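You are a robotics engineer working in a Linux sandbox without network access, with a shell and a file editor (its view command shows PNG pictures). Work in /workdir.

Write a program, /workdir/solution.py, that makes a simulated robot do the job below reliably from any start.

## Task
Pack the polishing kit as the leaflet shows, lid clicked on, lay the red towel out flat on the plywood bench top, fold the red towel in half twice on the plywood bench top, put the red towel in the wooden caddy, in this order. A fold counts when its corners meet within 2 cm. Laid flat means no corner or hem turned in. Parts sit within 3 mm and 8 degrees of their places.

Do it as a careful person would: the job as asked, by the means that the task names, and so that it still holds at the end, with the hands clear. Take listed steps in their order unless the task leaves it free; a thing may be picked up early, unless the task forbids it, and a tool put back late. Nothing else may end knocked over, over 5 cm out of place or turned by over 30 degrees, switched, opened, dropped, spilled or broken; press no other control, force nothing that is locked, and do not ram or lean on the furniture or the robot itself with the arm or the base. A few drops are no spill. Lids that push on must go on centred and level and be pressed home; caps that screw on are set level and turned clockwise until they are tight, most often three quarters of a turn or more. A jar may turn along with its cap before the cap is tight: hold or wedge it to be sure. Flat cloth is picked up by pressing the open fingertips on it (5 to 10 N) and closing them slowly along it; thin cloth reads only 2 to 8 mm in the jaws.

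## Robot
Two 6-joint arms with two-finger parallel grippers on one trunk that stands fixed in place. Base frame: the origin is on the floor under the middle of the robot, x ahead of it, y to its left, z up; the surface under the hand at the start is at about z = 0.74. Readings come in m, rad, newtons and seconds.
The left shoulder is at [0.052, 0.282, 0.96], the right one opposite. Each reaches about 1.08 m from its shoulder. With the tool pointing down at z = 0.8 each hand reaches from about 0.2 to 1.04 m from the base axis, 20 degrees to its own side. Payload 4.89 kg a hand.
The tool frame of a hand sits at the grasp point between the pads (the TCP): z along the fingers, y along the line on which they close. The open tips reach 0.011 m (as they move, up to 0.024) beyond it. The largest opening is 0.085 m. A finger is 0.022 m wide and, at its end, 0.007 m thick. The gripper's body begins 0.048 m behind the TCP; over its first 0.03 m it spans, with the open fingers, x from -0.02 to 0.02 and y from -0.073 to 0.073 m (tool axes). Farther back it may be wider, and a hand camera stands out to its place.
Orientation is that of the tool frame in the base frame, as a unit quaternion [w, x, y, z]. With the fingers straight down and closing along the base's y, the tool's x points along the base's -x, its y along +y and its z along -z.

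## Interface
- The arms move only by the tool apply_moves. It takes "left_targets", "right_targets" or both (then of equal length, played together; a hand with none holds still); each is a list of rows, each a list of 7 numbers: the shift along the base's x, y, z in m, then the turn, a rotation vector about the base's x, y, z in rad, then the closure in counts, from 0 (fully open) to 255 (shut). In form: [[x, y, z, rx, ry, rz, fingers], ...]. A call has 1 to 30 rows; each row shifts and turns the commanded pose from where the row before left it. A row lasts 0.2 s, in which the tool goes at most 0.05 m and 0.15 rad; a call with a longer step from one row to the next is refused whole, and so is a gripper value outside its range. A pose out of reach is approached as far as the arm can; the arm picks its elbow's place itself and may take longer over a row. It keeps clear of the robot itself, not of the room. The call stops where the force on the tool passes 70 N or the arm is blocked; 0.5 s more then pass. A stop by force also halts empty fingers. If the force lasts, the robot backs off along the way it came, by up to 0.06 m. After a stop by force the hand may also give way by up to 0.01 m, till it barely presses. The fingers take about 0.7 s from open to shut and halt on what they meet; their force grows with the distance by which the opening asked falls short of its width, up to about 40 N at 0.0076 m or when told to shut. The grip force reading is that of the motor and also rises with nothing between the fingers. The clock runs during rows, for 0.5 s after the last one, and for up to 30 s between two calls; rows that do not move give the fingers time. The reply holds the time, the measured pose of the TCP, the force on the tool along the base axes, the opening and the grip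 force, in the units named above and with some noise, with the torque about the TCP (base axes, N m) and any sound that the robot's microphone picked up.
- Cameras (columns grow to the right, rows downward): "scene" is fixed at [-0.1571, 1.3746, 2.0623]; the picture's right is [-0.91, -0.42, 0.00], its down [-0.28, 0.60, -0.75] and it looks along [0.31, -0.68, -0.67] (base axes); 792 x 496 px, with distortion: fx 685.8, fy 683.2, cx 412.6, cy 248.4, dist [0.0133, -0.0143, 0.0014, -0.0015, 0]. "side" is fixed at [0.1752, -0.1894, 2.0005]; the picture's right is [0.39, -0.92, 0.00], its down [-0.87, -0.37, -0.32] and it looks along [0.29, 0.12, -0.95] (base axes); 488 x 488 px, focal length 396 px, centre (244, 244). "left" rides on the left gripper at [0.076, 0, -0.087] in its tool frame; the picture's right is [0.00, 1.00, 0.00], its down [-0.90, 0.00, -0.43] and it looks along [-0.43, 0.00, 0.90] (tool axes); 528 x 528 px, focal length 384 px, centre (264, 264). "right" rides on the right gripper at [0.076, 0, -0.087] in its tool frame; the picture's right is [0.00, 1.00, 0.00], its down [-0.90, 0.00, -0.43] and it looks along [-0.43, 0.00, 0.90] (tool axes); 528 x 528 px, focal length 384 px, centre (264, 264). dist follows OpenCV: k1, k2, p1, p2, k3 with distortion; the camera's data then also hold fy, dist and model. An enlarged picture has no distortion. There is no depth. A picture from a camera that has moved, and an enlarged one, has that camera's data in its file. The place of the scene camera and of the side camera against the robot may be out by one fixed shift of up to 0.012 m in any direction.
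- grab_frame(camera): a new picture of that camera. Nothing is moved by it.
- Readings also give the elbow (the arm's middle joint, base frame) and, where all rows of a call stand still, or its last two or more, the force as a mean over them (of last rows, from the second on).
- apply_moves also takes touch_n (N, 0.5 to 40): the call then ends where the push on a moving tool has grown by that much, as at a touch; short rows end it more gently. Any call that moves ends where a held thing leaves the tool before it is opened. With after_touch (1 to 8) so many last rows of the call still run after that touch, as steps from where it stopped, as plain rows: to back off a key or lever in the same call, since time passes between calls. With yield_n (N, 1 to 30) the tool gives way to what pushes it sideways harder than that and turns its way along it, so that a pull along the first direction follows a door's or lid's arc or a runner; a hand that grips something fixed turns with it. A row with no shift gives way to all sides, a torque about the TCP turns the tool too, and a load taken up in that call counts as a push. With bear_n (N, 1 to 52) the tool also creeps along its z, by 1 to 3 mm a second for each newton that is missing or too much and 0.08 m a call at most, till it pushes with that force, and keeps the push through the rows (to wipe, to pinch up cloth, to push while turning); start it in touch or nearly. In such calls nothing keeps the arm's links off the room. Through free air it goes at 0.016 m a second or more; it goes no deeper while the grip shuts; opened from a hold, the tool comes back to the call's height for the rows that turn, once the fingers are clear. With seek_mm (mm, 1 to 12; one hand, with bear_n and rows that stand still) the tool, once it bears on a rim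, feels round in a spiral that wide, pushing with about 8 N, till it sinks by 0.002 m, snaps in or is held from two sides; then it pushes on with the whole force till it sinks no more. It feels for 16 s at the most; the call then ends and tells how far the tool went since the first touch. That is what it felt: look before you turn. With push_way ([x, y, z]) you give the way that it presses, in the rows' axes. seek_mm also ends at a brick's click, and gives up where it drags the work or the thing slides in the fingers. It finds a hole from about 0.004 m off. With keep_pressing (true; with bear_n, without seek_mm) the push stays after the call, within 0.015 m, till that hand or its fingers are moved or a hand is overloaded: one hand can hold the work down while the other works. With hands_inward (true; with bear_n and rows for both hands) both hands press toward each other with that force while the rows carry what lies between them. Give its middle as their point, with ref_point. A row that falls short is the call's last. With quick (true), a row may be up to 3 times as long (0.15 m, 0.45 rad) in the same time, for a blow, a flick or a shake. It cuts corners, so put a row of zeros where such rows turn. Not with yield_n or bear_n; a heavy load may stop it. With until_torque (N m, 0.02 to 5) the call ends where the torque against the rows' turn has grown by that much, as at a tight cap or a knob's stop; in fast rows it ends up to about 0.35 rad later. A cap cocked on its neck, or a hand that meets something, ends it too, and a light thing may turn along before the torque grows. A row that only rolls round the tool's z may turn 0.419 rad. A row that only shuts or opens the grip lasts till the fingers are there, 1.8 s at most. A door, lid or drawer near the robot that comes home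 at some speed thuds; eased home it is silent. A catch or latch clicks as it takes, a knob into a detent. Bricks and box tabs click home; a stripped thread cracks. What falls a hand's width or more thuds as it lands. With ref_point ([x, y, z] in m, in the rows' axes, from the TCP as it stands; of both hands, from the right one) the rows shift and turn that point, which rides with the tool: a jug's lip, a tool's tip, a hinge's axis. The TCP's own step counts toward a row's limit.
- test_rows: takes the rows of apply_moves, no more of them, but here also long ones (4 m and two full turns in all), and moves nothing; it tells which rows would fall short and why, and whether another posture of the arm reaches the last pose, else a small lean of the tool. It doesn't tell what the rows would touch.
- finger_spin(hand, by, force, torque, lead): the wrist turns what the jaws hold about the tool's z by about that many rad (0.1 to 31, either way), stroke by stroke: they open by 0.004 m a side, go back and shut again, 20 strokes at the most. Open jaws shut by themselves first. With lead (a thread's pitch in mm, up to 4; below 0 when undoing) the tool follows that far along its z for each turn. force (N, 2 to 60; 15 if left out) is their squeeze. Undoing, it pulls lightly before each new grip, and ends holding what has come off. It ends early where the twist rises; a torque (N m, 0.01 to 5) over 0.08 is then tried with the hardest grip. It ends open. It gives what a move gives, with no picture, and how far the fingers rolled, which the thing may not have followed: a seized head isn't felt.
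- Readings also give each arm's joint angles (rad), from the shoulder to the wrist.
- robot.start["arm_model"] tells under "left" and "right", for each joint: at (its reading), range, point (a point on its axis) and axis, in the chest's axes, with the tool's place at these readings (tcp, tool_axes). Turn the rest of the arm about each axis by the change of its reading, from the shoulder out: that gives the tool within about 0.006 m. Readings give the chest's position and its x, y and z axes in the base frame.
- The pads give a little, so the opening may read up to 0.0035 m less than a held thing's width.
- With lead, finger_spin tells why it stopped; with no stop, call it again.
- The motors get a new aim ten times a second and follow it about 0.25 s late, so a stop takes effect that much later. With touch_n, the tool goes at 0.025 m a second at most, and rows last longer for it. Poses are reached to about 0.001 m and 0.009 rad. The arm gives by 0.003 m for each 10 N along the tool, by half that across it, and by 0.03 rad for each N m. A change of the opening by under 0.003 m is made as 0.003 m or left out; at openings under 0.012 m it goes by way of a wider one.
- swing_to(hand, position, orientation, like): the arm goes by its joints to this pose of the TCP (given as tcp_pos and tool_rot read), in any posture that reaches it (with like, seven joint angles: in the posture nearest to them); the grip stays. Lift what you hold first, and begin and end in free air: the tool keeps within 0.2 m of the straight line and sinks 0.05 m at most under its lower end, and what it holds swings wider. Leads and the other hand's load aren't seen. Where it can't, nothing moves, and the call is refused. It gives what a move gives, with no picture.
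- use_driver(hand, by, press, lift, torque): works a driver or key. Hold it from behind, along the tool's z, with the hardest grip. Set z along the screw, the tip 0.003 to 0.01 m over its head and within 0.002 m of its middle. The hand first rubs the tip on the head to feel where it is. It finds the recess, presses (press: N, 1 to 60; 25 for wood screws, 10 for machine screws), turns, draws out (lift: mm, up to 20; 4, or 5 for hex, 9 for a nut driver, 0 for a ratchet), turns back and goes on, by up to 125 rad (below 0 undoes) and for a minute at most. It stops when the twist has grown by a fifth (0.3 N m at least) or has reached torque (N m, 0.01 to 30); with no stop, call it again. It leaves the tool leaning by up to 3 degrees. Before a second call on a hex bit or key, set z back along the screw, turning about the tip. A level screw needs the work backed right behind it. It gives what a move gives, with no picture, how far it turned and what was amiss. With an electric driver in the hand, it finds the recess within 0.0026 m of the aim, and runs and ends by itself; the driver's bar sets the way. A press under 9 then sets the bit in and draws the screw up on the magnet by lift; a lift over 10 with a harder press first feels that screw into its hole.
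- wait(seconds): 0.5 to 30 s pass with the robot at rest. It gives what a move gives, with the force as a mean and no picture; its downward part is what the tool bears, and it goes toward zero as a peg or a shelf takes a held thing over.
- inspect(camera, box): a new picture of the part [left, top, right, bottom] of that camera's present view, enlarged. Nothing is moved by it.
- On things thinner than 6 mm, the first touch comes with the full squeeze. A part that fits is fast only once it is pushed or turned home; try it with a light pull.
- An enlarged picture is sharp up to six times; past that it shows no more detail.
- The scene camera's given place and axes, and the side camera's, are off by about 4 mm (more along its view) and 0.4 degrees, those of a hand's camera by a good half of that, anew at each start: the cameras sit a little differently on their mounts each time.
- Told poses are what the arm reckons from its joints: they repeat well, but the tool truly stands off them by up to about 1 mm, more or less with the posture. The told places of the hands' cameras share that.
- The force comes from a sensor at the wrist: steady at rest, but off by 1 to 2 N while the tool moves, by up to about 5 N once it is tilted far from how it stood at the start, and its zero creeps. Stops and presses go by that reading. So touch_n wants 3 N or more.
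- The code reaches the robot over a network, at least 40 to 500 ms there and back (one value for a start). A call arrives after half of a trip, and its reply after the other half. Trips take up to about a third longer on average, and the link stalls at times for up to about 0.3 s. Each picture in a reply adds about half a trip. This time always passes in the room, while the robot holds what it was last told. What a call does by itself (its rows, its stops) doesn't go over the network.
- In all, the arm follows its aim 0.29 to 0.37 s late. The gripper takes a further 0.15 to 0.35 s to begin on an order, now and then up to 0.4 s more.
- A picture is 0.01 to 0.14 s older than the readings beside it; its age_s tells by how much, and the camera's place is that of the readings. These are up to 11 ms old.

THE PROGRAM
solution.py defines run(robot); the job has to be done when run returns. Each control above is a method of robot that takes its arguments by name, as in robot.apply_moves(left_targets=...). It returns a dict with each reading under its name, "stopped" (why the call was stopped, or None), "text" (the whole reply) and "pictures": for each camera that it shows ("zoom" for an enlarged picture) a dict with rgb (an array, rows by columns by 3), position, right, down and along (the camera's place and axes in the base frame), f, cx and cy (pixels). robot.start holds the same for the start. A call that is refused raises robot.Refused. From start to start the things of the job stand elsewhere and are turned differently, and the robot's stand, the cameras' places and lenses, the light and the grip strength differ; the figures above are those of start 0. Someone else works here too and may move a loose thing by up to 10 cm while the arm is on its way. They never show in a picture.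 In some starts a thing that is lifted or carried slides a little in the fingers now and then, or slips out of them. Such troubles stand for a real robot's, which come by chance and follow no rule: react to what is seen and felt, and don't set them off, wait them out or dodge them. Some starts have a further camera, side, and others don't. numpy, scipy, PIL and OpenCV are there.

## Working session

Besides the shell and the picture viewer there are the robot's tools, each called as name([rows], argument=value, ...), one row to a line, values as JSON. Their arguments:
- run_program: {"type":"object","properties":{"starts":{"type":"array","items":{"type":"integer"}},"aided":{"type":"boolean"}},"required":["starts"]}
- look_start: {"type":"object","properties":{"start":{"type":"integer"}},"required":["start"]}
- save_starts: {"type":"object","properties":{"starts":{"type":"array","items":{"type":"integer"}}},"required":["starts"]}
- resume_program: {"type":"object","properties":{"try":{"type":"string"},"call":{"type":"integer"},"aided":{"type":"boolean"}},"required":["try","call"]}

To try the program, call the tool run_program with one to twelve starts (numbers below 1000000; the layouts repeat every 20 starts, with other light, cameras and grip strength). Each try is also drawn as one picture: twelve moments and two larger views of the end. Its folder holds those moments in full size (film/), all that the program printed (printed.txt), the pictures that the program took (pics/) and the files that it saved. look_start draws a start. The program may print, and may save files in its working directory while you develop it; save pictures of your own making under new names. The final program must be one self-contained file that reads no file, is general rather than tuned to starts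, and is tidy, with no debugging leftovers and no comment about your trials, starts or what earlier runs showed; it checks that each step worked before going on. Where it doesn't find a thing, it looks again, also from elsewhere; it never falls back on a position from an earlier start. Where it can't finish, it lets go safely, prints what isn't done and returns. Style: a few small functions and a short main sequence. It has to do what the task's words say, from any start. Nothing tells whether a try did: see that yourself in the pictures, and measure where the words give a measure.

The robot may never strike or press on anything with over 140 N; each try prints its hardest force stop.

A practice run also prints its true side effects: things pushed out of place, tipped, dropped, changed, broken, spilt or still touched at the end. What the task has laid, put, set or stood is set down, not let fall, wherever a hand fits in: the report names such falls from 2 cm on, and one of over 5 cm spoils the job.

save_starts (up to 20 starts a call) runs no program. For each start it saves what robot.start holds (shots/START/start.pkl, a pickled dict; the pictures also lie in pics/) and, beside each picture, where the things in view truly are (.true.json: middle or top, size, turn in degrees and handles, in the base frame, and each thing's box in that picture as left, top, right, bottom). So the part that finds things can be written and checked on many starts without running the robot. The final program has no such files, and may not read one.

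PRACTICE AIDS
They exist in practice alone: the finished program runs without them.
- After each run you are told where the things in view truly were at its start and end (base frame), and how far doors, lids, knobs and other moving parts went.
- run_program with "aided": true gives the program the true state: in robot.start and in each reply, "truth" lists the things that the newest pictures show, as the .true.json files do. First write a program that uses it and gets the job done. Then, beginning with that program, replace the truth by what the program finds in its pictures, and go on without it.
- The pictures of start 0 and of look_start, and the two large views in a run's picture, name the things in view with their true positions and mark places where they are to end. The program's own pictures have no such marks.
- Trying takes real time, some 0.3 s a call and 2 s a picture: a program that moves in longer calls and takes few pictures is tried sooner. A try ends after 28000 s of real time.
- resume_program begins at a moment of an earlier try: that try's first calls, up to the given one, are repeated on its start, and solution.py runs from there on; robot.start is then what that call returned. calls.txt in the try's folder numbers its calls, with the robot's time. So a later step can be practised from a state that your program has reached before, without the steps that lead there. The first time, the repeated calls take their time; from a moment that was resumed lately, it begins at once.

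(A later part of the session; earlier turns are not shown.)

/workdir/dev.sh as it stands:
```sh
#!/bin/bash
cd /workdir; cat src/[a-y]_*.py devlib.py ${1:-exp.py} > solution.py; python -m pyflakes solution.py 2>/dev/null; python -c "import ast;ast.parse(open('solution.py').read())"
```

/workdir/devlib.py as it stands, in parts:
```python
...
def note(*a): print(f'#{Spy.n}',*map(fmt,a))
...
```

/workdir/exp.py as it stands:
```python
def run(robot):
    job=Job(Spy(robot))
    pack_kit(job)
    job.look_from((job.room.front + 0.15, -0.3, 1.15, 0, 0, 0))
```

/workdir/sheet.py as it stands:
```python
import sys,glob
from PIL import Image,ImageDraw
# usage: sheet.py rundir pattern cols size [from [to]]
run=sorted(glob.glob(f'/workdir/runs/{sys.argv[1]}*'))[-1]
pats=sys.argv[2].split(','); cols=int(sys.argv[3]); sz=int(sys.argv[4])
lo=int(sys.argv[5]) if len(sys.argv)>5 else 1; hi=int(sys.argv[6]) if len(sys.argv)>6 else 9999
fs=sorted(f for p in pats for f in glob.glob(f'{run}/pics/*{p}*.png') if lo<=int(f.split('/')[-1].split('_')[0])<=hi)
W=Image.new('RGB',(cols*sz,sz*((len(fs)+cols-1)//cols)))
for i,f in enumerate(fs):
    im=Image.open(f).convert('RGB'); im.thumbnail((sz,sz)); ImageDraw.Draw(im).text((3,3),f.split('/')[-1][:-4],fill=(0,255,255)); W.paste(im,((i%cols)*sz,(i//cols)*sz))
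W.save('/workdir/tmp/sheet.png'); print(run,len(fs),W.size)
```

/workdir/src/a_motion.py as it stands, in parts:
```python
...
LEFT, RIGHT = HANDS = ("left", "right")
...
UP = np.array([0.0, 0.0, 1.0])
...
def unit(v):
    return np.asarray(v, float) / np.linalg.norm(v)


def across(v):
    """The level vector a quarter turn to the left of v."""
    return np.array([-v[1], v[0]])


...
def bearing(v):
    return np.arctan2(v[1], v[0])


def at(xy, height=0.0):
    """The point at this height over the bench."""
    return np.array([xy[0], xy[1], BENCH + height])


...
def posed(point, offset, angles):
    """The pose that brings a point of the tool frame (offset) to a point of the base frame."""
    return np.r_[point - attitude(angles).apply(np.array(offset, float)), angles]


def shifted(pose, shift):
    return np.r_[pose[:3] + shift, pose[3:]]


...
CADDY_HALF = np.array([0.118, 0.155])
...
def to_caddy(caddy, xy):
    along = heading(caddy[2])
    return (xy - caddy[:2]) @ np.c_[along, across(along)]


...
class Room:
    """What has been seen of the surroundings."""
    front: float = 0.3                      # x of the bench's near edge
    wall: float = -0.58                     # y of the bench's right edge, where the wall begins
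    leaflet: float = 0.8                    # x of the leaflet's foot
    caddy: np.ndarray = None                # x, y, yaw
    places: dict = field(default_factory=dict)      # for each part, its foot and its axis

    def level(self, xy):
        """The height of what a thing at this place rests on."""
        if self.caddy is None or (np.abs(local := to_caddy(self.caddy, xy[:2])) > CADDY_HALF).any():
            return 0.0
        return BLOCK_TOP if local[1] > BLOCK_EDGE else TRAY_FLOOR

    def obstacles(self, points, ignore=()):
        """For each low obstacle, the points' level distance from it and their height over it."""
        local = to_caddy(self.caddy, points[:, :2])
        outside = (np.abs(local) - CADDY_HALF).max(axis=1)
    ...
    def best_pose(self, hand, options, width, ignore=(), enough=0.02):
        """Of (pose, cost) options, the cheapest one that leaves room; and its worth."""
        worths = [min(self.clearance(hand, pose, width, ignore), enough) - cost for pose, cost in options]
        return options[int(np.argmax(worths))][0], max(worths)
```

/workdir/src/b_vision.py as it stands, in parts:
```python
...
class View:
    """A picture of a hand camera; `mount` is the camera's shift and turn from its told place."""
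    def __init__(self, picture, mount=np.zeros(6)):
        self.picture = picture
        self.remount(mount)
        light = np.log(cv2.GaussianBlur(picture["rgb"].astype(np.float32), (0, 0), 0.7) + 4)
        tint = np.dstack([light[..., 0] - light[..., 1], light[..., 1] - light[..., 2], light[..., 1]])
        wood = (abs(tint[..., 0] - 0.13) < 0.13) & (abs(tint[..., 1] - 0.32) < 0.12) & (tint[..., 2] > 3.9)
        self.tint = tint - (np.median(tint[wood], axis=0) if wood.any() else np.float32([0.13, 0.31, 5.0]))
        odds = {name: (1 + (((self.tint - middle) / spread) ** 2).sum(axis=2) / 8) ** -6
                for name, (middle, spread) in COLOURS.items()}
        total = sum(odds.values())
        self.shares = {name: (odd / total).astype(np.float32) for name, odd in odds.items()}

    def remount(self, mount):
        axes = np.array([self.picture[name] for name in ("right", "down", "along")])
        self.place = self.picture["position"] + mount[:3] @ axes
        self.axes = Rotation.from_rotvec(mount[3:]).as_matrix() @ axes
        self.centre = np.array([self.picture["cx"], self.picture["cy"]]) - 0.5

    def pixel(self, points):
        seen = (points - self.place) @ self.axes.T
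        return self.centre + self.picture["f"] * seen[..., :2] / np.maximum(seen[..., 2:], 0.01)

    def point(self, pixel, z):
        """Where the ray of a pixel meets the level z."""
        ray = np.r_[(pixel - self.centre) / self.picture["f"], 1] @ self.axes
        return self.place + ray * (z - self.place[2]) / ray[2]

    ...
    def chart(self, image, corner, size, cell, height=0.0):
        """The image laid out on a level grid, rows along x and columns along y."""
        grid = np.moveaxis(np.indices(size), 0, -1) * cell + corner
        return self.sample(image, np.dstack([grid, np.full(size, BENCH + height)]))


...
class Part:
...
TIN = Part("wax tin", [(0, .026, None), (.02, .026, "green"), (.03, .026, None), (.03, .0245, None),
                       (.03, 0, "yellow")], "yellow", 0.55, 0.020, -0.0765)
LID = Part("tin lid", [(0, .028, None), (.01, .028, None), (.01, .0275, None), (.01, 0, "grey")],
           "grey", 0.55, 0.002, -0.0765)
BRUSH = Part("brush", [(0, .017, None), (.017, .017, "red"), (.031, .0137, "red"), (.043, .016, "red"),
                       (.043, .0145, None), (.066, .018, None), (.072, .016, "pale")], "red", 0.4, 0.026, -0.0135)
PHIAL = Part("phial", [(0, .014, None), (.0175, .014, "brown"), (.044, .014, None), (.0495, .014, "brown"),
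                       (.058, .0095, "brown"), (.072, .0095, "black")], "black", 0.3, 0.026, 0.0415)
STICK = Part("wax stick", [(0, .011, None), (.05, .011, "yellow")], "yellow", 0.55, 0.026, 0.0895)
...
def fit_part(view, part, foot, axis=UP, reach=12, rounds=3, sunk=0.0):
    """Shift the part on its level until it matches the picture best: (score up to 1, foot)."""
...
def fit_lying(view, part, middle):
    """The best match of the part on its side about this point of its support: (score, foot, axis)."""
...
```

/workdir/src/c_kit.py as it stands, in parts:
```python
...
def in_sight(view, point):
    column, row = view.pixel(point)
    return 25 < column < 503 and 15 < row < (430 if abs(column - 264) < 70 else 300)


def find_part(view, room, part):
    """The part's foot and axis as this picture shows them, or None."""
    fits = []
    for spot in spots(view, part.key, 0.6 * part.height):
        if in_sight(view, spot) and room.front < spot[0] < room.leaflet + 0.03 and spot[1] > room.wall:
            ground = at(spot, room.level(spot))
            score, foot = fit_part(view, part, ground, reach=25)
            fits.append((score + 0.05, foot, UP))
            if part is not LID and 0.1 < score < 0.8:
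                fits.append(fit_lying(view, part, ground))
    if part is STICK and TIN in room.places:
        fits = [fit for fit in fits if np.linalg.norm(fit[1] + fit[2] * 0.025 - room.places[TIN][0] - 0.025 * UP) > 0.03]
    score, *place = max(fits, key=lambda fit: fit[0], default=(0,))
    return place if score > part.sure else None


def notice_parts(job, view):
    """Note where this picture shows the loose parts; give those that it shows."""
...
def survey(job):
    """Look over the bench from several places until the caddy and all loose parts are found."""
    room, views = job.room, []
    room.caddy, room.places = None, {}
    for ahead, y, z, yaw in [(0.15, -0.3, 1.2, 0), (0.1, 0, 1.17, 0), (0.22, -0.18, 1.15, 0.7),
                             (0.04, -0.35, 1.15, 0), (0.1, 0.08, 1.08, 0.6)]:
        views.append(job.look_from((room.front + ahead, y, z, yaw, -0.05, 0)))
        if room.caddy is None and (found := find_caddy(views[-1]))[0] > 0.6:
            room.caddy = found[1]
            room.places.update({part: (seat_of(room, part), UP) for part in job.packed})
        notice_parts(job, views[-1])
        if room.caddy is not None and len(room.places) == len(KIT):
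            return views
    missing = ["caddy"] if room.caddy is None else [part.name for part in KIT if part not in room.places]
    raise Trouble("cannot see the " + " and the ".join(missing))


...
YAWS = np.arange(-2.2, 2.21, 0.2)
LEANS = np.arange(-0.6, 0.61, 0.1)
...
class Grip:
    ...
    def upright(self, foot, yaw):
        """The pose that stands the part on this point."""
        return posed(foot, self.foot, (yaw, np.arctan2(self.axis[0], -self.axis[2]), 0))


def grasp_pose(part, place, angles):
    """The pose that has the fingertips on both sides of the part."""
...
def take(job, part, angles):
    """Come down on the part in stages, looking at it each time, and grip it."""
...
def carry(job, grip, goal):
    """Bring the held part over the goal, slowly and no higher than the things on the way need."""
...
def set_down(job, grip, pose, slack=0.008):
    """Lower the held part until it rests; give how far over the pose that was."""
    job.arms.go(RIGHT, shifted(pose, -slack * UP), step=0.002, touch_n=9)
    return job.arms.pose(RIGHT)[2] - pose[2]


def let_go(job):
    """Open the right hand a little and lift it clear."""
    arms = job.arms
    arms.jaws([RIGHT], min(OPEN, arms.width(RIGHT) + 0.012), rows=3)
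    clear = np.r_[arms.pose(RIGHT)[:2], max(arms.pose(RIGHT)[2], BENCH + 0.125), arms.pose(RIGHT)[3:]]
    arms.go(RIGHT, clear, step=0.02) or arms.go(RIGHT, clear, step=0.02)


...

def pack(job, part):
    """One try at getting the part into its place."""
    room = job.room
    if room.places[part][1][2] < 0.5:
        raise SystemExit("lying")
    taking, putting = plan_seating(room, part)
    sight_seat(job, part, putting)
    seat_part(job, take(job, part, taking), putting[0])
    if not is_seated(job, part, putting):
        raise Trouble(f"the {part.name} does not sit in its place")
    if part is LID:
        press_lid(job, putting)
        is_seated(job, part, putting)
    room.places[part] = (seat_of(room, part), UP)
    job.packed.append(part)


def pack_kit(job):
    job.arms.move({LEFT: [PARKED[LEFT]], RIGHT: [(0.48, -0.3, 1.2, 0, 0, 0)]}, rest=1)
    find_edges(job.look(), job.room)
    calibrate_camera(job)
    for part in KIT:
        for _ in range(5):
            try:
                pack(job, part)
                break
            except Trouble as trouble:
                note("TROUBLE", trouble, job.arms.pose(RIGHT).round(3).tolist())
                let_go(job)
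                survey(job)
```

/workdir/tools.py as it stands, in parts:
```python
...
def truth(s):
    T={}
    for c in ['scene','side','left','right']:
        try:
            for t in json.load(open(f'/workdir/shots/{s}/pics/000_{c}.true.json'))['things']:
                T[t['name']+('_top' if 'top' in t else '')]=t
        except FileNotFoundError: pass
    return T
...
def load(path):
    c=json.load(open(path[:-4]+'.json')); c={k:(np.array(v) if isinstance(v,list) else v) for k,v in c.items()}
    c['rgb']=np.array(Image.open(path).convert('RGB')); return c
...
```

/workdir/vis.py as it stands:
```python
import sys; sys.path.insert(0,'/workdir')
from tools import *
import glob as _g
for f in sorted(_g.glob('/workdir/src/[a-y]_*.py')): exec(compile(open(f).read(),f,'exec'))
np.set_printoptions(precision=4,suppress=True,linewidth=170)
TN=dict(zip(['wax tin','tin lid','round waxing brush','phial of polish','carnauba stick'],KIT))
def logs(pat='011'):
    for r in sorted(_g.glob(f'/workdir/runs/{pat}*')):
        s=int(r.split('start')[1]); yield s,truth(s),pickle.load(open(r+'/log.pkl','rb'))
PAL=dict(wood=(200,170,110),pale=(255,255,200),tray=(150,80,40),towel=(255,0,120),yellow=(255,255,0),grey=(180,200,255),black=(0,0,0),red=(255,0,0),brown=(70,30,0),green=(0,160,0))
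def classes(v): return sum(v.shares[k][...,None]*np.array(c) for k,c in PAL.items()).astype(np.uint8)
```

View /workdir/tmp/s.png

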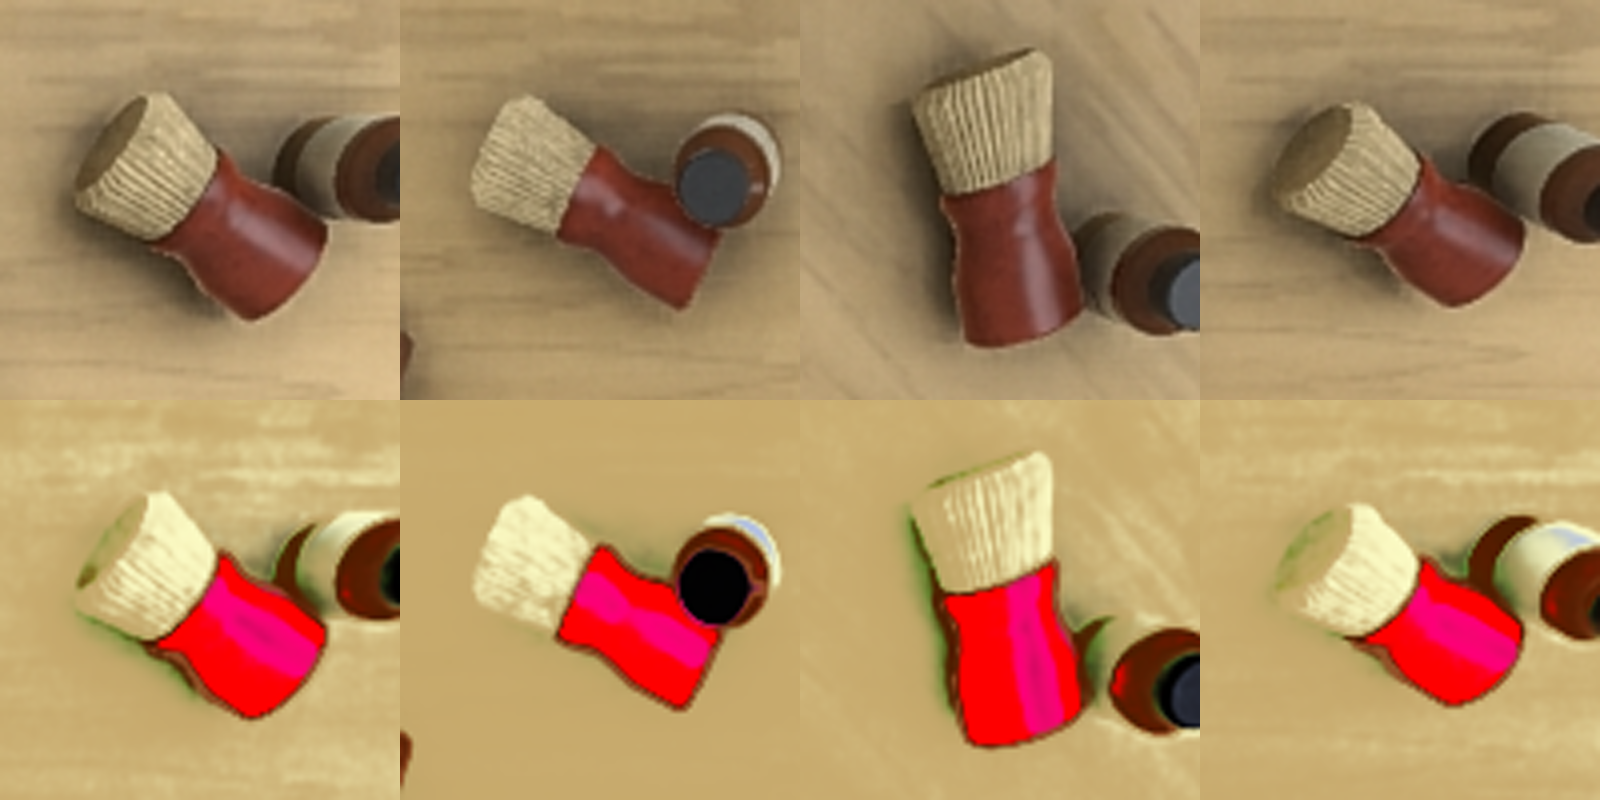

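```bash
cd /workdir && python - <<'E'
s=open('src/b_vision.py').read()
s=s.replace('''for name, odd in odds.items()}
''','''for name, odd in odds.items()}
        gloss = cv2.GaussianBlur(self.shares["red"], (0, 0), 8) > 0.15      # on red lacquer it looks like towel
        self.shares["red"] += gloss * self.shares["towel"]
''')
s=s.replace('(.066, .018, None), (.072, .016, "pale")], "red", 0.4,','(.068, .018, "pale"), (.072, .0145, "pale")], "red", 0.35,')
open('src/b_vision.py','w').write(s)
s=open('src/c_kit.py').read()
s=s.replace('''def pack(job, part):''','''def free_spot(job, near):
    """A clear place on the bench, in easy reach and not far from this point."""
    room = job.room
    spots_ = np.array([at(xy) for xy in product(np.arange(room.front + 0.12, min(room.leaflet - 0.15, 0.76), 0.02),
                                                np.arange(room.wall + 0.25, 0.05, 0.02))])
    gaps = [aside for aside, _ in room.obstacles(spots_, ["caddy"])]
    gaps.append((np.abs(to_caddy(room.caddy, spots_[:, :2])) - CADDY_HALF).max(axis=1))
    gaps += [np.linalg.norm(spots_[:, :2] - point, axis=1) + 0.03 for point in room.towel]
    worth = np.minimum(np.min(gaps, axis=0), 0.09) - 0.1 * np.linalg.norm(spots_ - near, axis=1)
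    return spots_[worth.argmax()]


def stand_up(job, part):
    """Stand a fallen part on its foot, or else lay it where that can be done."""
    room, place = job.room, job.room.places[part]
    ways = [(yaw, np.cos(yaw - bearing(place[1]))) for yaw in bearing(place[1]) + np.pi * np.arange(-1, 2)
            if abs(yaw) < 2.3]
    width = 2 * part.radius + 0.016
    options = [(grasp_pose(part, place, (yaw, 1.07 if forward > 0 else -0.5, 0)), 0) for yaw, forward in ways]
    pose, worth = room.best_pose(RIGHT, options, width, [part])
    rights = worth > 0.004
    if not rights:
        options = [(grasp_pose(part, place, (yaw, lean, 0)), 0.02 * abs(lean)) for (yaw, _), lean in product(ways, LEANS)]
        pose, _ = room.best_pose(RIGHT, options, width, [part])
    note("stand", part, place[0], place[1], rights, worth, pose)
    grip = take(job, part, pose[3:])
    spot = free_spot(job, place[0])
    if rights:
        options = [(grip.upright(spot, yaw), 0.002 * abs(yaw - pose[3])) for yaw in YAWS]
    else:
        middle = grip.foot + grip.axis * part.height / 2
        options = [(posed(spot + part.radius * UP, middle, (yaw, pose[4], 0)), 0.002 * abs(abs(yaw) - 1.0)) for yaw in YAWS]
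    goal, _ = room.best_pose(RIGHT, options, width)
    carry(job, grip, shifted(goal, 0.008 * UP))
    note("stood", set_down(job, grip, goal), goal)
    let_go(job)
    survey(job)


def pack(job, part):''')
s=s.replace('''        raise SystemExit("lying")
''','''        return stand_up(job, part)
''')
s=s.replace('''        for _ in range(5):
            try:
                pack(job, part)
                break
''','''        for _ in range(8):
            try:
                if part not in job.packed:
                    pack(job, part)
''')
s=s.replace('''        notice_parts(job, views[-1])
        if room.caddy is not None and len''','''        notice_parts(job, views[-1])
        room.towel += list(0.02 * np.argwhere(views[-1].chart(views[-1].shares["towel"], (0, -1), (60, 90), 0.02) > 0.9) - (0, 1))
        if room.caddy is not None and len''').replace("room.caddy, room.places = None, {}","room.caddy, room.places, room.towel = None, {}, []")
open('src/c_kit.py','w').write(s)
s=open('src/a_motion.py').read()
s=s.replace('''its foot and its axis

    def level''','''its foot and its axis
    towel: list = field(default_factory=list)       # points that the towel covers

    def level''')
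open('src/a_motion.py','w').write(s)
E
cat > tmp/t6.py <<'E'
from vis import *
import time
for f,xy in [('012_start8/pics/066',(.534,-.042)),('012_start14/pics/073',(.612,.009)),('012_start14/pics/107',None),('012_start14/pics/109',None),('012_start14/pics/112',None)]:
    c=load(f'runs/{f}_right.png'); v=View(c); r=Room(0.35,-.6,.8 if '14' in f else .95); t0=time.time()
    print(f,[(p.name,np.round(find_part(v,r,p),3).tolist()) for p in (BRUSH,PHIAL,STICK) if find_part(v,r,p)],round(time.time()-t0,2))
    if xy: print(fit_part(v,BRUSH,at(xy)))
    else: print(fit_lying(v,BRUSH,at((.445,-.096))))
for s,T,L in logs():
    b=T['plywood bench top_top']['top']; r=Room(b[0]-.34,b[1]-.595,b[0]+.11); out=''
    for k in L:
        if k.endswith('_z') or k.startswith('side'): continue
        v=View(L[k]); r.places={TIN:(at(T['wax tin']['centre']),UP)}
        for n,p in TN.items():
            f=find_part(v,r,p)
            if f and n in T and (f[1][2]<.5 or np.linalg.norm(f[0][:2]-T[n]['centre'][:2])>.009): out+=f' [{k}: {p.name} {f[1][2]} {np.round(f[0][:2]-T[n]["centre"][:2],3)}]'
            if not f and n in T and in_sight(v,np.array(T[n]['centre'])) and k[0]=='o': out+=f' ({k}: no {p.name})'
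    print(s,out)
E
./py tmp/t6.py; ./dev.sh
```

```text
012_start8/pics/066 [('brush', [[0.536, -0.041, 0.74], [0.0, 0.0, 1.0]]), ('wax stick', [[0.633, -0.023, 0.74], [0.0, 0.0, 1.0]])] 0.4
(np.float32(0.65721667), array([ 0.536 , -0.0407,  0.74  ]))
012_start14/pics/073 [('brush', [[0.613, 0.01, 0.74], [0.0, 0.0, 1.0]])] 0.67
(np.float32(0.6191269), array([0.6128, 0.0099, 0.74  ]))
012_start14/pics/107 [('brush', [[0.466, -0.068, 0.757], [-0.591, -0.807, 0.0]]), ('phial', [[0.435, -0.055, 0.74], [0.0, 0.0, 1.0]])] 0.2
(np.float32(0.59280497), array([ 0.4651, -0.0677,  0.757 ]), array([-0.5583, -0.8296,  0.    ]))
012_start14/pics/109 [('brush', [[0.462, -0.065, 0.757], [-0.49, -0.872, 0.0]]), ('phial', [[0.434, -0.056, 0.74], [0.0, 0.0, 1.0]]), ('wax stick', [[0.389, 0.11, 0.74], [0.0, 0.0, 1.0]])] 0.17
(np.float32(0.66911024), array([ 0.4636, -0.0659,  0.757 ]), array([-0.5247, -0.8513,  0.    ]))
012_start14/pics/112 [('brush', [[0.464, -0.066, 0.757], [-0.525, -0.851, 0.0]]), ('phial', [[0.433, -0.054, 0.74], [0.0, 0.0, 1.0]])] 0.19
(np.float32(0.56675726), array([ 0.4636, -0.0664,  0.757 ]), array([-0.5247, -0.8513,  0.    ]))
14 
24 
36 
43  (o0: no tin lid)
5  (o2: no wax tin) [wax tin 0: tin lid 1.0 [ 0.165 -0.079]]
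52  (o2: no wax tin)
7 
9  (o2: no wax tin)
```

```bash
cd /workdir && python - <<'E'
s=open('src/c_kit.py').read()
s=s.replace('''    score, *place = max(fits, key=lambda fit: fit[0], default=(0,))''','''    fits = [fit for fit in fits if fit[1][0] < room.leaflet - 0.012]
    score, *place = max(fits, key=lambda fit: fit[0], default=(0,))''')
open('src/c_kit.py','w').write(s)
E
./dev.sh
```

```text
(no output)
```

run_program(starts=[1,14,7,16], aided=true)

```text
start 1: the program ran to its end; ended at 231 s after 118 calls; force stops 0; side effects: none; picture: runs/013_start1/film.png
truly, at the start (base frame, m): wooden caddy middle [0.749, -0.358, 0.755], turned -2.0 degrees; wax tin middle [0.777, -0.127, 0.755], turned -88.0 degrees; round waxing brush middle [0.739, -0.043, 0.776], turned 24.0 degrees; phial of polish middle [0.561, -0.261, 0.776], turned -47.0 degrees; carnauba stick middle [0.521, -0.15, 0.765], turned 50.0 degrees; tin lid middle [0.668, -0.132, 0.745], turned -139.0 degrees; red towel middle [0.634, 0.195, 0.744], its own corners [[0.594, 0.167, 0.742], [0.493, 0.013, 0.741], [0.634, 0.237, 0.742], [0.787, 0.369, 0.741]], 68% lying open; plywood bench top top [0.79, -0.035, 0.74], turned -90.0 degrees; wooden caddy top [0.748, -0.395, 0.745], turned -2.0 degrees
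truly, at the end (base frame, m): wooden caddy middle [0.748, -0.358, 0.755], turned -1.0 degrees; wax tin middle [0.674, -0.244, 0.767], turned -77.0 degrees; round waxing brush middle [0.736, -0.246, 0.788], turned 25.0 degrees; phial of polish middle [0.791, -0.247, 0.788], turned -47.0 degrees; carnauba stick middle [0.839, -0.248, 0.777], turned 51.0 degrees; tin lid middle [0.674, -0.244, 0.779], turned -82.0 degrees; red towel middle [0.634, 0.195, 0.744], its own corners [[0.594, 0.167, 0.742], [0.493, 0.013, 0.741], [0.634, 0.237, 0.742], [0.787, 0.369, 0.741]], 68% lying open; plywood bench top top [0.79, -0.035, 0.74], turned -90.0 degrees; wooden caddy top [0.747, -0.395, 0.745], turned -1.0 degrees
#12 seat wax tin 0.782 [-0.1  2.2]
#22 around wax tin 0.910 [-0.7  0.3 -0. ]
#26 inhand wax tin 0.893 [ 1.  -0.1  0. ] true [-0.1  0.1 -0. ] [30.]
#30 down wax tin -0.000 [ 0.3 -0.2  0.5]
#34 seated wax tin 0.898 [-0.5 -1.2  0. ]
#36 seat tin lid 0.899 [-0.  -0.9]
#43 around tin lid 0.737 [0.1 0.3 0. ]
#47 inhand tin lid 0.859 [ 1.1 -0.2  0. ] true [-0.3 -0.1  0.5] [11.]
#48 down tin lid 0.001 [-0.6 -0.4  0.5]
#52 seated tin lid 0.910 [ 0.5  0.2 -0. ]
#54 touch tin lid [0.8 0.5 1.1] [-0.9 -0.2  1.7]
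#55 ! apply_moves None ['heard: snap']
#55 press tin lid [ 1.3  1.  -0.9]
#60 seated tin lid 0.904 [ 0.2  0.3 -0. ]
#62 seat brush 0.857 [-0.2  0.4]
#69 around brush 0.344 [0.1 0.1 0. ]
#73 inhand brush 0.354 [ 0.5  0.2 -0. ] true [ 1.2 -0.1  0.9] [73.]
#75 down brush 0.001 [-0.4 -0.1  1.4]
#79 seated brush 0.624 [-1.2  0.3  0. ]
#81 seat phial 0.856 [-1.5 -0. ]
#88 around phial 0.665 [-0.6  0.1  0. ]
#92 inhand phial 0.564 [ 1.6 -0.3 -0. ] true [ 0.3 -0.4  0.4] [72.]
#94 down phial 0.000 [ 0.3 -0.3  1. ]
#98 seated phial 0.627 [ 0.2 -0.5  0. ]
#100 seat wax stick 0.856 [-0.2  0.1]
#107 around wax stick 0.911 [-1.1 -0.   0. ]
#111 inhand wax stick 0.868 [ 2. -0. -0.] true [0.  0.4 0.1] [50.]
#112 down wax stick 0.000 [-0.7 -0.8  1.1]
#116 seated wax stick 0.913 [-0.2 -0.2 -0. ]

start 14: the program ran to its end; ended at 355 s after 162 calls; force stops 0; side effects: none; picture: runs/013_start14/film.png
truly, at the start (base frame, m): wooden caddy middle [0.575, -0.339, 0.755], turned -116.0 degrees; wax tin middle [0.695, -0.104, 0.755], turned 71.0 degrees; round waxing brush middle [0.612, 0.009, 0.776], turned -165.0 degrees; phial of polish middle [0.433, -0.056, 0.776], turned 111.0 degrees; carnauba stick middle [0.387, 0.111, 0.765], turned 179.0 degrees; tin lid middle [0.568, -0.09, 0.745], turned -49.0 degrees; red towel middle [0.577, 0.262, 0.744], its own corners [[0.532, 0.242, 0.742], [0.403, 0.112, 0.741], [0.586, 0.303, 0.742], [0.761, 0.402, 0.741]], 68% lying open; plywood bench top top [0.69, 0.015, 0.74], turned -90.0 degrees; wooden caddy top [0.542, -0.323, 0.745], turned -116.0 degrees
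truly, at the end (base frame, m): wooden caddy middle [0.575, -0.339, 0.755], turned -116.0 degrees; wax tin middle [0.71, -0.321, 0.767], turned 71.0 degrees; round waxing brush middle [0.682, -0.377, 0.788], turned -109.0 degrees; phial of polish middle [0.657, -0.425, 0.788], turned 0.0 degrees; carnauba stick middle [0.635, -0.469, 0.777], turned 63.0 degrees; tin lid middle [0.71, -0.321, 0.779], turned -48.0 degrees; red towel middle [0.577, 0.262, 0.744], its own corners [[0.532, 0.242, 0.742], [0.403, 0.112, 0.741], [0.586, 0.303, 0.742], [0.761, 0.402, 0.741]], 68% lying open; plywood bench top top [0.69, 0.015, 0.74], turned -90.0 degrees; wooden caddy top [0.542, -0.323, 0.745], turned -116.0 degrees
#14 seat wax tin 0.700 [ 1.3 -1.3]
#22 around wax tin 0.911 [-0.1  0.1 -0. ]
#26 inhand wax tin 0.902 [-0.  -0.8  0. ] true [-0.6 -0.3 -0.2] [30.]
#28 down wax tin -0.000 [0.4 0.1 0.5]
#32 seated wax tin 0.889 [ 1.  -0.6  0. ]
#34 seat tin lid 0.888 [ 1.1 -0.7]
#41 around tin lid 0.870 [-1.1 -0.1  0. ]
#45 inhand tin lid 0.902 [ 0.8 -0.6  0. ] true [-1.  -0.2  0.3] [11.]
#46 down tin lid 0.000 [-0.2  0.  -0.3]
#50 seated tin lid 0.945 [ 0.5  0.4 -0. ]
#52 touch tin lid [-0.1  0.9  0.9] [0.4 0.1 1.2]
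#53 ! apply_moves None ['heard: snap']
#53 press tin lid [ 0.8  0.3 -1.8]
#58 seated tin lid 0.936 [-0.6 -0.1 -0. ]
#60 seat brush 0.867 [-0.5  0.1]
#70 around brush 0.405 [-0.  -0.2  0. ]
#75 inhand brush 0.316 [ 1.9 -0.4  0.2] true [ 1.8 -0.4  0. ] [73.]
#77 down brush -0.003 [-0.2  1.2 -0.5]
#81 seated brush 0.645 [0.1 0.4 0. ]
#83 seat phial 0.738 [-0.2  1.2]
#93 around phial 0.600 [-0.9 -0.3  0. ]
#98 inhand phial 0.421 [ 3.  -0.1 -0.9] true [ 0.6 -0.4  1.3] [72.]
#102 down phial 0.001 [ 0.4 -0.5 -0.2]
#106 seated phial 0.569 [0.6 0.4 0. ]
#108 seat wax stick 0.644 [-0.3  0.4]
#108 TROUBLE the place for the wax stick is not where it was [0.64, -0.461, 0.894, -1.993, -0.396, -0.004]
#116 seat wax stick 0.626 [ 2.9 -0.4]
#116 TROUBLE the place for the wax stick is not where it was [0.637, -0.459, 0.895, -1.991, -0.397, -0.006]
#124 seat wax stick 0.633 [ 3.  -0.4]
#124 TROUBLE the place for the wax stick is not where it was [0.637, -0.46, 0.894, -2.0, -0.405, -0.007]
#132 seat wax stick 0.617 [ 2.5 -0.9]
#132 TROUBLE the place for the wax stick is not where it was [0.638, -0.459, 0.894, -1.998, -0.401, 0.005]
#140 seat wax stick 0.686 [ 2.6 -0.2]
#150 around wax stick 0.841 [-2.4 -0.1  0. ]
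#155 inhand wax stick 0.483 [ 2.3 -0.  -1. ] true [-1.  -0.3  0.2] [50.]
#156 down wax stick 0.000 [0.1 0.6 0.1]
#160 seated wax stick 0.849 [-0.1 -0.3 -0. ]

start 7: the program ran to its end; ended at 225 s after 133 calls; force stops 0; side effects: none; picture: runs/013_start7/film.png
truly, at the start (base frame, m): wooden caddy middle [0.691, -0.268, 0.755], turned -91.0 degrees; wax tin middle [0.771, -0.011, 0.755], turned 172.0 degrees; round waxing brush middle [0.864, -0.079, 0.776], turned -67.0 degrees; phial of polish middle [0.599, -0.038, 0.776], turned 176.0 degrees; carnauba stick middle [0.666, -0.061, 0.765], turned 42.0 degrees; tin lid middle [0.766, -0.098, 0.745], turned 88.0 degrees; red towel middle [0.695, 0.205, 0.744], its own corners [[0.652, 0.18, 0.742], [0.539, 0.035, 0.741], [0.698, 0.247, 0.742], [0.861, 0.366, 0.741]], 68% lying open; plywood bench top top [0.84, 0.015, 0.74], turned -90.0 degrees; wooden caddy top [0.655, -0.268, 0.745], turned -91.0 degrees
truly, at the end (base frame, m): wooden caddy middle [0.69, -0.267, 0.755], turned -91.0 degrees; wax tin middle [0.804, -0.192, 0.767], turned 138.0 degrees; round waxing brush middle [0.802, -0.255, 0.788], turned -147.0 degrees; phial of polish middle [0.801, -0.31, 0.788], turned 95.0 degrees; carnauba stick middle [0.801, -0.358, 0.777], turned -39.0 degrees; tin lid middle [0.804, -0.192, 0.78], turned 20.0 degrees; red towel middle [0.695, 0.205, 0.744], its own corners [[0.652, 0.18, 0.742], [0.539, 0.035, 0.741], [0.698, 0.247, 0.742], [0.861, 0.366, 0.741]], 68% lying open; plywood bench top top [0.84, 0.015, 0.74], turned -90.0 degrees; wooden caddy top [0.653, -0.267, 0.745], turned -91.0 degrees
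#12 seat wax tin 0.831 [6.5 2.1]
#22 around wax tin 0.929 [ 0.4  0.5 -0. ]
#26 inhand wax tin 0.935 [1.2 0.8 0. ] true [1.4 0.1 0.5] [31.]
#28 down wax tin 0.012 [ 1.2 -0.2 -0.2]
#29 ! apply_moves stopped in row 2 (right hand): it sank and bears again, or is held from two sides; the commanded pose is now the measured one []
#29 seek wax tin [ 1.4 -0.2 -0.1] ]
the right tool went since the first touch: [0.0002, 0.0, -0.0116]
chest position: [-0.0001, -0.0001, 0.9597]
chest axes: [[1.0, 0.0, 0.0], [0.0, 1.0, 0.0], [0.0, 0.0, 1.0]]
stopped in row 2 (right hand): it sank and bears again, or is held from two sides; the commanded pose is now the measured one
#33 seated wax tin 0.903 [-0.5  0.2  0. ]
#35 seat tin lid 0.903 [-0.3  0.4]
#45 around tin lid 0.952 [-0.   0.3  0. ]
#49 inhand tin lid 0.875 [0.4 0.7 0. ] true [ 1.3  0.3 -0.9] [11.]
#53 down tin lid 0.000 [ 0.6 -1.2  0.7]
#54 ! apply_moves None ['heard: snap']
#57 seated tin lid 0.938 [-0.6  1.  -0. ]
#59 touch tin lid [0.3 0.5 1.2] [ 0.1 -0.4  0.8]
#60 press tin lid [1.7 0.4 0.5]
#65 seated tin lid 0.938 [ 0.2  0.4 -0. ]
#67 seat brush 0.867 [-0.5  0.4]
#77 around brush 0.341 [0.7 0.2 0. ]
#81 inhand brush 0.606 [ 0.1 -0.6 -0. ] true [ 2.3 -0.3 -0.6] [72.]
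#82 down brush 0.013 [ 0.2 -1.   0. ]
#83 ! apply_moves stopped in row 2 (right hand): it sank and bears again, or is held from two sides; the commanded pose is now the measured one []
#83 seek brush [ 1.4 -2.3 -0.5] the right tool went since the first touch: [0.0003, -0.0015, -0.0127]
chest position: [0.0001, 0.0001, 0.9601]
chest axes: [[1.0, 0.0, 0.0], [0.0, 1.0, 0.0], [0.0, 0.0, 1.0]]
stopped in row 2 (right hand): it sank and bears again, or is held from two sides; the commanded pose is now the measured one
#87 seated brush 0.776 [-0.  -0.3  0. ]
#89 seat phial 0.875 [0.1 0.1]
#97 around phial 0.699 [0.1 0.5 0. ]
#101 inhand phial 0.603 [0.4 0.2 0. ] true [0.5 0.1 0.1] [72.]
#103 down phial -0.000 [ 1.1 -1.7  1.1]
#107 seated phial 0.593 [-0.1  0.2  0. ]
#109 seat wax stick 0.857 [-0.1  0.6]
#119 around wax stick 0.945 [-0.3  0.2  0. ]
#123 inhand wax stick 0.938 [0.1 0.2 0. ] true [0.3 0.3 0.4] [50.]
#127 down wax stick 0.000 [-0.6 -0.8  0.9]
#131 seated wax stick 0.911 [ 0.7  0.4 -0. ]

start 16: the program ran to its end; ended at 489 s after 219 calls; force stops 0; side effects: none; picture: runs/013_start16/film.png
truly, at the start (base frame, m): wooden caddy middle [0.583, -0.327, 0.755], turned -122.0 degrees; wax tin middle [0.688, -0.065, 0.755], turned -87.0 degrees; round waxing brush middle [0.526, -0.062, 0.776], turned 159.0 degrees; phial of polish middle [0.644, 0.078, 0.776], turned 157.0 degrees; carnauba stick middle [0.375, -0.044, 0.765], turned -132.0 degrees; tin lid middle [0.604, -0.084, 0.745], turned 119.0 degrees; red towel middle [0.553, 0.244, 0.744], its own corners [[0.521, 0.206, 0.742], [0.461, 0.032, 0.741], [0.542, 0.284, 0.742], [0.657, 0.45, 0.741]], 68% lying open; plywood bench top top [0.69, 0.015, 0.74], turned -90.0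 degrees; wooden caddy top [0.551, -0.307, 0.745], turned -122.0 degrees; leaflet middle [0.898, -0.193, 0.873], turned -92.0 degrees
truly, at the end (base frame, m): wooden caddy middle [0.586, -0.328, 0.755], turned -122.0 degrees; wax tin middle [0.722, -0.324, 0.767], turned -86.0 degrees; round waxing brush middle [0.688, -0.377, 0.788], turned -147.0 degrees; phial of polish middle [0.658, -0.424, 0.788], turned -145.0 degrees; carnauba stick middle [0.633, -0.464, 0.777], turned -74.0 degrees; tin lid middle [0.722, -0.324, 0.779], turned 103.0 degrees; red towel middle [0.553, 0.244, 0.744], its own corners [[0.521, 0.206, 0.742], [0.461, 0.032, 0.741], [0.542, 0.284, 0.742], [0.657, 0.45, 0.741]], 68% lying open; plywood bench top top [0.69, 0.015, 0.74], turned -90.0 degrees; wooden caddy top [0.555, -0.309, 0.745], turned -122.0 degrees
in lid is not between the fingers [0.604, -0.084, 0.762, 0.0, 0.004, 0.002]
#56 seat tin lid 0.897 [ 3.2 -1.1]
#66 around tin lid 0.880 [-0.6 -0.3  0. ]
#70 inhand tin lid 0.861 [0.6 0.6 0. ] true [-0.4  0.8 -0.1] [10.]
#74 down tin lid 0.001 [ 1.4 -0.1  2.9]
#78 seated tin lid 0.949 [ 0.4  0.4 -0. ]
#80 touch tin lid [0.2 0.3 0.6] [ 0.4 -0.2  2.6]
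#81 ! apply_moves None ['heard: snap']
#81 press tin lid [ 0.6  0.2 -1.1]
#86 seated tin lid 0.947 [-0.1  0.1 -0. ]
#88 seat brush 0.882 [-1.   0.3]
#95 around brush 0.399 [-0.2 -0.3  0. ]
#99 inhand brush 0.400 [1.2 0.6 0.1] true [2.3 0.1 0.3] [73.]
#103 down brush 0.011 [-0.3  2.4  1.2]
#104 seek brush [ 5.5  0.3 -4.4] 48, -0.925]
right_elbow: [0.304, -0.4399, 1.3071]
right joints allow a turn about the tool's z of: [3.84, -2.094]
the right tool went since the first touch: [0.0047, -0.0006, -0.0049]
chest position: [-0.0, 0.0003, 0.9601]
chest axes: [[1.0, 0.0, 0.0001], [0.0, 1.0, -0.0002], [-0.0001, 0.0002, 1.0]]
#108 seated brush 0.686 [ 2.9 -0.9  0. ]
#108 TROUBLE the brush does not sit in its place [0.687, -0.374, 0.887, 0.799, 0.106, 0.006]
#116 seat brush 0.462 [ 1.8 -2. ]
#116 TROUBLE the place for the brush is not where it was [0.688, -0.374, 0.892, 0.794, 0.101, 0.001]
#124 seat brush 0.476 [ 2.  -1.4]
#124 TROUBLE the place for the brush is not where it was [0.688, -0.376, 0.891, 0.8, 0.101, -0.003]
#132 seat brush 0.470 [ 2.1 -1.4]
#132 TROUBLE the place for the brush is not where it was [0.687, -0.374, 0.892, 0.8, 0.098, 0.0]
#140 seat brush 0.465 [ 2.2 -2.7]
#140 TROUBLE the place for the brush is not where it was [0.687, -0.374, 0.892, 0.791, 0.1, 0.0]
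#148 seat brush 0.478 [ 1.9 -1.2]
#148 TROUBLE the place for the brush is not where it was [0.687, -0.375, 0.892, 0.8, 0.099, -0.002]
#156 seat brush 0.458 [ 3.5 -5.2]
#156 TROUBLE the place for the brush is not where it was [0.688, -0.375, 0.893, 0.796, 0.101, 0.008]
#164 seat brush 0.462 [ 3.8 -4.7]
#164 TROUBLE the place for the brush is not where it was [0.687, -0.375, 0.892, 0.8, 0.105, 0.003]
#172 seat phial 0.899 [ 2.  -0.4]
#179 around phial 0.708 [-0.5 -0.1  0. ]
#184 inhand phial 0.547 [2.4 0.7 0.5] true [ 0.7 -0.3 -0.3] [73.]
#188 down phial 0.000 [ 0.5 -0.6  2.4]
#192 seated phial 0.618 [ 0.2 -0.7  0. ]
#194 seat wax stick 0.913 [0.2 0. ]
#204 around wax stick 0.935 [-0.7  0.4  0. ]
#209 inhand wax stick 0.913 [1.1 0.7 0.5] true [ 0.2  0.7 -0.5] [50.]
#213 down wax stick -0.000 [0.9 0.  2.1]
#217 seated wax stick 0.914 [-0.5 -0.8 -0. ]
```

```bash
cd /workdir && head -14 runs/013_start16/printed.txt; python sheet.py 013_start16 right 8 240 20 70
```

```text
#14 seat wax tin 0.792 [-1.2  0.5]
#24 around wax tin 0.912 [-0.5 -0.1 -0. ]
#28 inhand wax tin 0.891 [ 0.5 -0.  -0. ] true [ 0.6 -0.2  0.3] [31.]
#32 down wax tin 0.000 [-0.1  1.1  2.3]
#36 seated wax tin 0.899 [ 0.8 -0.   0. ]
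#38 seat tin lid 0.898 [ 0.9 -0. ]
#48 around tin lid 0.001 [-9.8 15.8  0. ]
#48 TROUBLE the tin lid is not between the fingers [0.604, -0.084, 0.762, 0.0, 0.004, 0.002]
#56 seat tin lid 0.897 [ 3.2 -1.1]
#66 around tin lid 0.880 [-0.6 -0.3  0. ]
#70 inhand tin lid 0.861 [0.6 0.6 0. ] true [-0.4  0.8 -0.1] [10.]
#74 down tin lid 0.001 [ 1.4 -0.1  2.9]
#78 seated tin lid 0.949 [ 0.4  0.4 -0. ]
#80 touch tin lid [0.2 0.3 0.6] [ 0.4 -0.2  2.6]
/workdir/runs/013_start16 10 (1920, 480)
```

View /workdir/tmp/sheet.png

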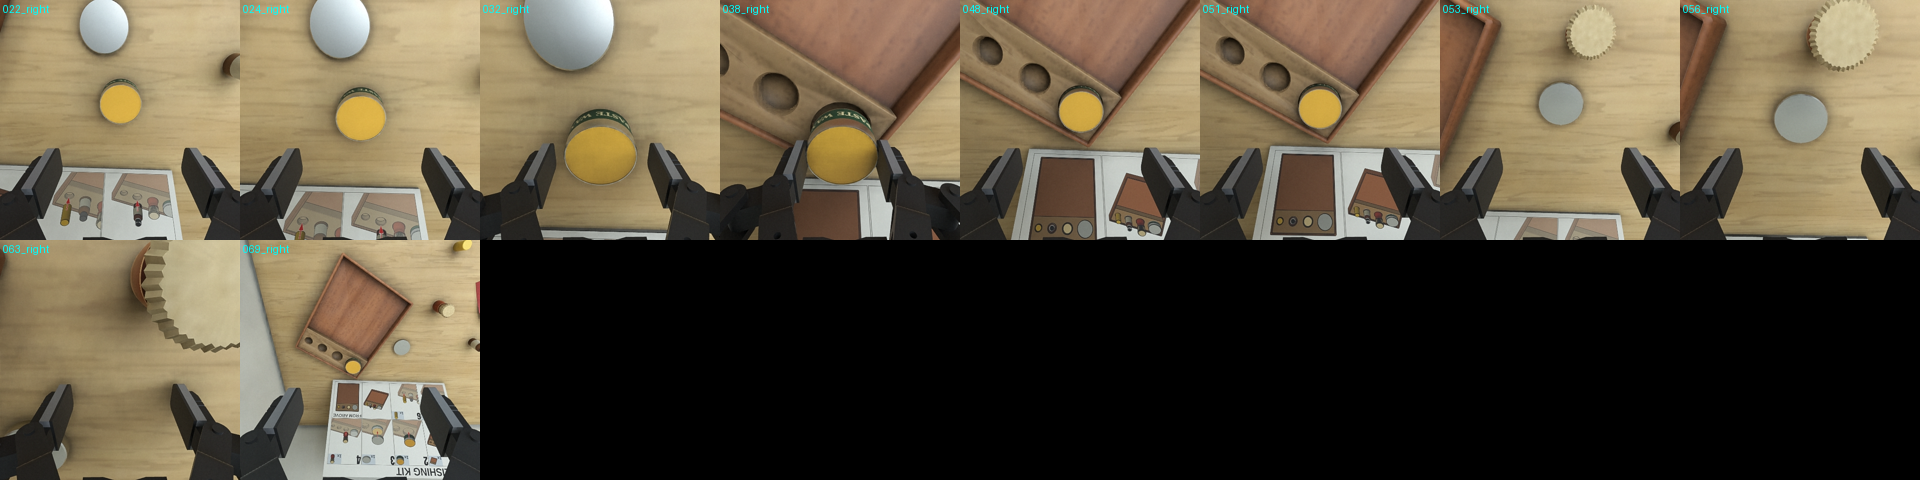

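```bash
cd /workdir
cat > tmp/t7.py <<'E'
from vis import *
import copy
D=[]
for r in sorted(glob.glob('runs/013*')):
    s=int(r.split('start')[1]); T=truth(s); V=[View(load(f)) for f in sorted(glob.glob(r+'/pics/*right.png'))[1:]]
    S=[]; B=[]
    for v in V:
        for n,p in TN.items():
            f0=at(T[n]['centre']); d=np.linalg.norm(f0-v.place)
            if d<0.33 and abs(v.pixel(f0)[0]-264)<40 and 60<v.pixel(f0)[1]<340:
                sc,f=fit_part(v,p,f0)
                if np.linalg.norm(f-f0)<0.007 and sc>0.3:
                    if p in(TIN,LID,STICK) and sc>.8: S.append((v,v.pixel(f+UP*p.height*.8),f0+UP*p.height*.8))
                    if p in (BRUSH,PHIAL): B.append((v,p,f0))
    def err(m):
        o=[m/[.0025,.0025,.003,.004,.004,.004]]
        for v,px,P in S: v.remount(m); o.append((v.point(px,P[2])-P)[:2]/0.0006)
        return np.concatenate(o)
    m=least_squares(err,np.zeros(6),x_scale=.001).x
    for v in V: v.remount(m)
    D+=B
def ev(part,p,tag):
    out={}
    for v,q,f0 in D:
        if q is part:
            sc,f=fit_part(v,p,f0); e=(f-f0)[:2]; h=v.place[2]-f0[2]; way=unit((v.place-f0)[:2])
            out.setdefault(round(h/0.05),[]).append((sc,e@way*1000,e@across(way)*1000))
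    print(tag,*[f'h{k*5}: n{len(o)} sc {np.mean(o,0)[0]:.2f} x {np.mean(o,0)[1]:.1f}±{np.std(o,0)[1]:.1f} y {np.mean(o,0)[2]:.1f} |' for k,o in sorted(out.items())])
mk=lambda base,prof: Part('x',prof,base.key,0,0,0)
ev(BRUSH,BRUSH,'now')
for dr in (0,.001):
  for side,top,r1 in [(None,'pale',.016),('pale','pale',.0145),(None,None,.0145),('pale','pale',.016)]:
    ev(BRUSH,mk(BRUSH,[(0,.017-dr,None),(.017,.017-dr,'red'),(.031,.0137-dr,'red'),(.043,.016-dr,'red'),(.043,.0145,None),(.067,.018,side),(.072,r1,top)]),f'{dr} {side} {top} {r1}')
ev(PHIAL,PHIAL,'phial')
E
./py tmp/t7.py
```

```text
now h15: n4 sc 0.38 x -2.4±0.3 y -0.7 | h20: n4 sc 0.62 x -2.2±0.5 y -0.6 | h25: n4 sc 0.64 x -1.6±0.3 y -0.5 |
0 None pale 0.016 h15: n4 sc 0.41 x -1.9±0.3 y -0.8 | h20: n4 sc 0.65 x -1.5±0.4 y -0.9 | h25: n4 sc 0.66 x -0.7±0.4 y -0.5 |
0 pale pale 0.0145 h15: n4 sc 0.38 x -2.5±0.3 y -0.6 | h20: n4 sc 0.63 x -2.2±0.5 y -0.6 | h25: n4 sc 0.65 x -1.6±0.3 y -0.5 |
0 None None 0.0145 h15: n4 sc 0.40 x -2.6±0.3 y -0.3 | h20: n4 sc 0.34 x -2.4±0.5 y -0.1 | h25: n4 sc 0.28 x -2.1±0.4 y -0.0 |
0 pale pale 0.016 h15: n4 sc 0.37 x -2.4±0.3 y -0.6 | h20: n4 sc 0.62 x -2.2±0.5 y -0.6 | h25: n4 sc 0.64 x -1.6±0.3 y -0.5 |
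0.001 None pale 0.016 h15: n4 sc 0.43 x -1.0±0.3 y -0.6 | h20: n4 sc 0.67 x -0.8±0.5 y -0.5 | h25: n4 sc 0.68 x -0.4±0.4 y -0.4 |
0.001 pale pale 0.0145 h15: n4 sc 0.39 x -1.3±0.4 y -0.6 | h20: n4 sc 0.64 x -1.2±0.5 y -0.5 | h25: n4 sc 0.66 x -0.8±0.4 y -0.4 |
0.001 None None 0.0145 h15: n4 sc 0.40 x -1.4±0.4 y -0.4 | h20: n4 sc 0.35 x -1.3±0.5 y -0.3 | h25: n4 sc 0.28 x -1.0±0.4 y -0.1 |
0.001 pale pale 0.016 h15: n4 sc 0.37 x -1.3±0.4 y -0.6 | h20: n4 sc 0.63 x -1.2±0.5 y -0.4 | h25: n4 sc 0.65 x -0.8±0.4 y -0.3 |
phial h10: n1 sc 0.64 x -0.7±0.0 y -0.3 | h15: n3 sc 0.70 x 0.1±0.4 y -0.4 | h20: n5 sc 0.69 x -0.1±0.3 y -0.4 | h25: n3 sc 0.66 x -0.3±0.4 y -0.1 |
```

```bash
cd /workdir && python - <<'E'
s=open('tmp/t7.py').read()
s=s[:s.index("ev(BRUSH,BRUSH")]+'''
v=[View(load(f'runs/012_start14/pics/{k}_right.png')) for k in (107,109,112)]
for h0 in (.002,.004):
  for hp in (.043,.056):
    p=mk(BRUSH,[(0,.017,None),(h0,.016,None),(.017,.016,'red'),(.031,.013,'red'),(.042,.015,'red'),(hp,.0145+(hp-.043)*.14,None),(.067,.018,'pale'),(.072,.015,'pale')])
    ev(BRUSH,p,f'{h0} {hp}'); print('    ',[(round(float(f[0]),2),f[2][:2].round(2)) for f in (fit_lying(w,p,at((.445,-.096))) for w in v)])
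'''
open('tmp/t7.py','w').write(s)
E
./py tmp/t7.py
```

```text
0.002 0.043 h15: n4 sc 0.37 x -1.6±0.3 y -0.6 | h20: n4 sc 0.63 x -1.3±0.5 y -0.5 | h25: n4 sc 0.66 x -0.7±0.4 y -0.4 |
     [(0.6, array([-0.52, -0.85])), (0.67, array([-0.52, -0.85])), (0.56, array([-0.52, -0.85]))]
0.002 0.056 h15: n4 sc 0.40 x -1.5±0.3 y -0.6 | h20: n4 sc 0.66 x -1.2±0.5 y -0.5 | h25: n4 sc 0.67 x -0.6±0.4 y -0.4 |
     [(0.58, array([-0.59, -0.81])), (0.65, array([-0.56, -0.83])), (0.57, array([-0.52, -0.85]))]
0.004 0.043 h15: n4 sc 0.36 x -1.4±0.3 y -0.6 | h20: n4 sc 0.63 x -1.1±0.5 y -0.5 | h25: n4 sc 0.65 x -0.6±0.4 y -0.4 |
     [(0.59, array([-0.52, -0.85])), (0.65, array([-0.52, -0.85])), (0.54, array([-0.52, -0.85]))]
0.004 0.056 h15: n4 sc 0.39 x -1.4±0.3 y -0.6 | h20: n4 sc 0.65 x -1.1±0.5 y -0.5 | h25: n4 sc 0.67 x -0.5±0.3 y -0.4 |
     [(0.57, array([-0.59, -0.81])), (0.62, array([-0.52, -0.85])), (0.55, array([-0.59, -0.81]))]
```

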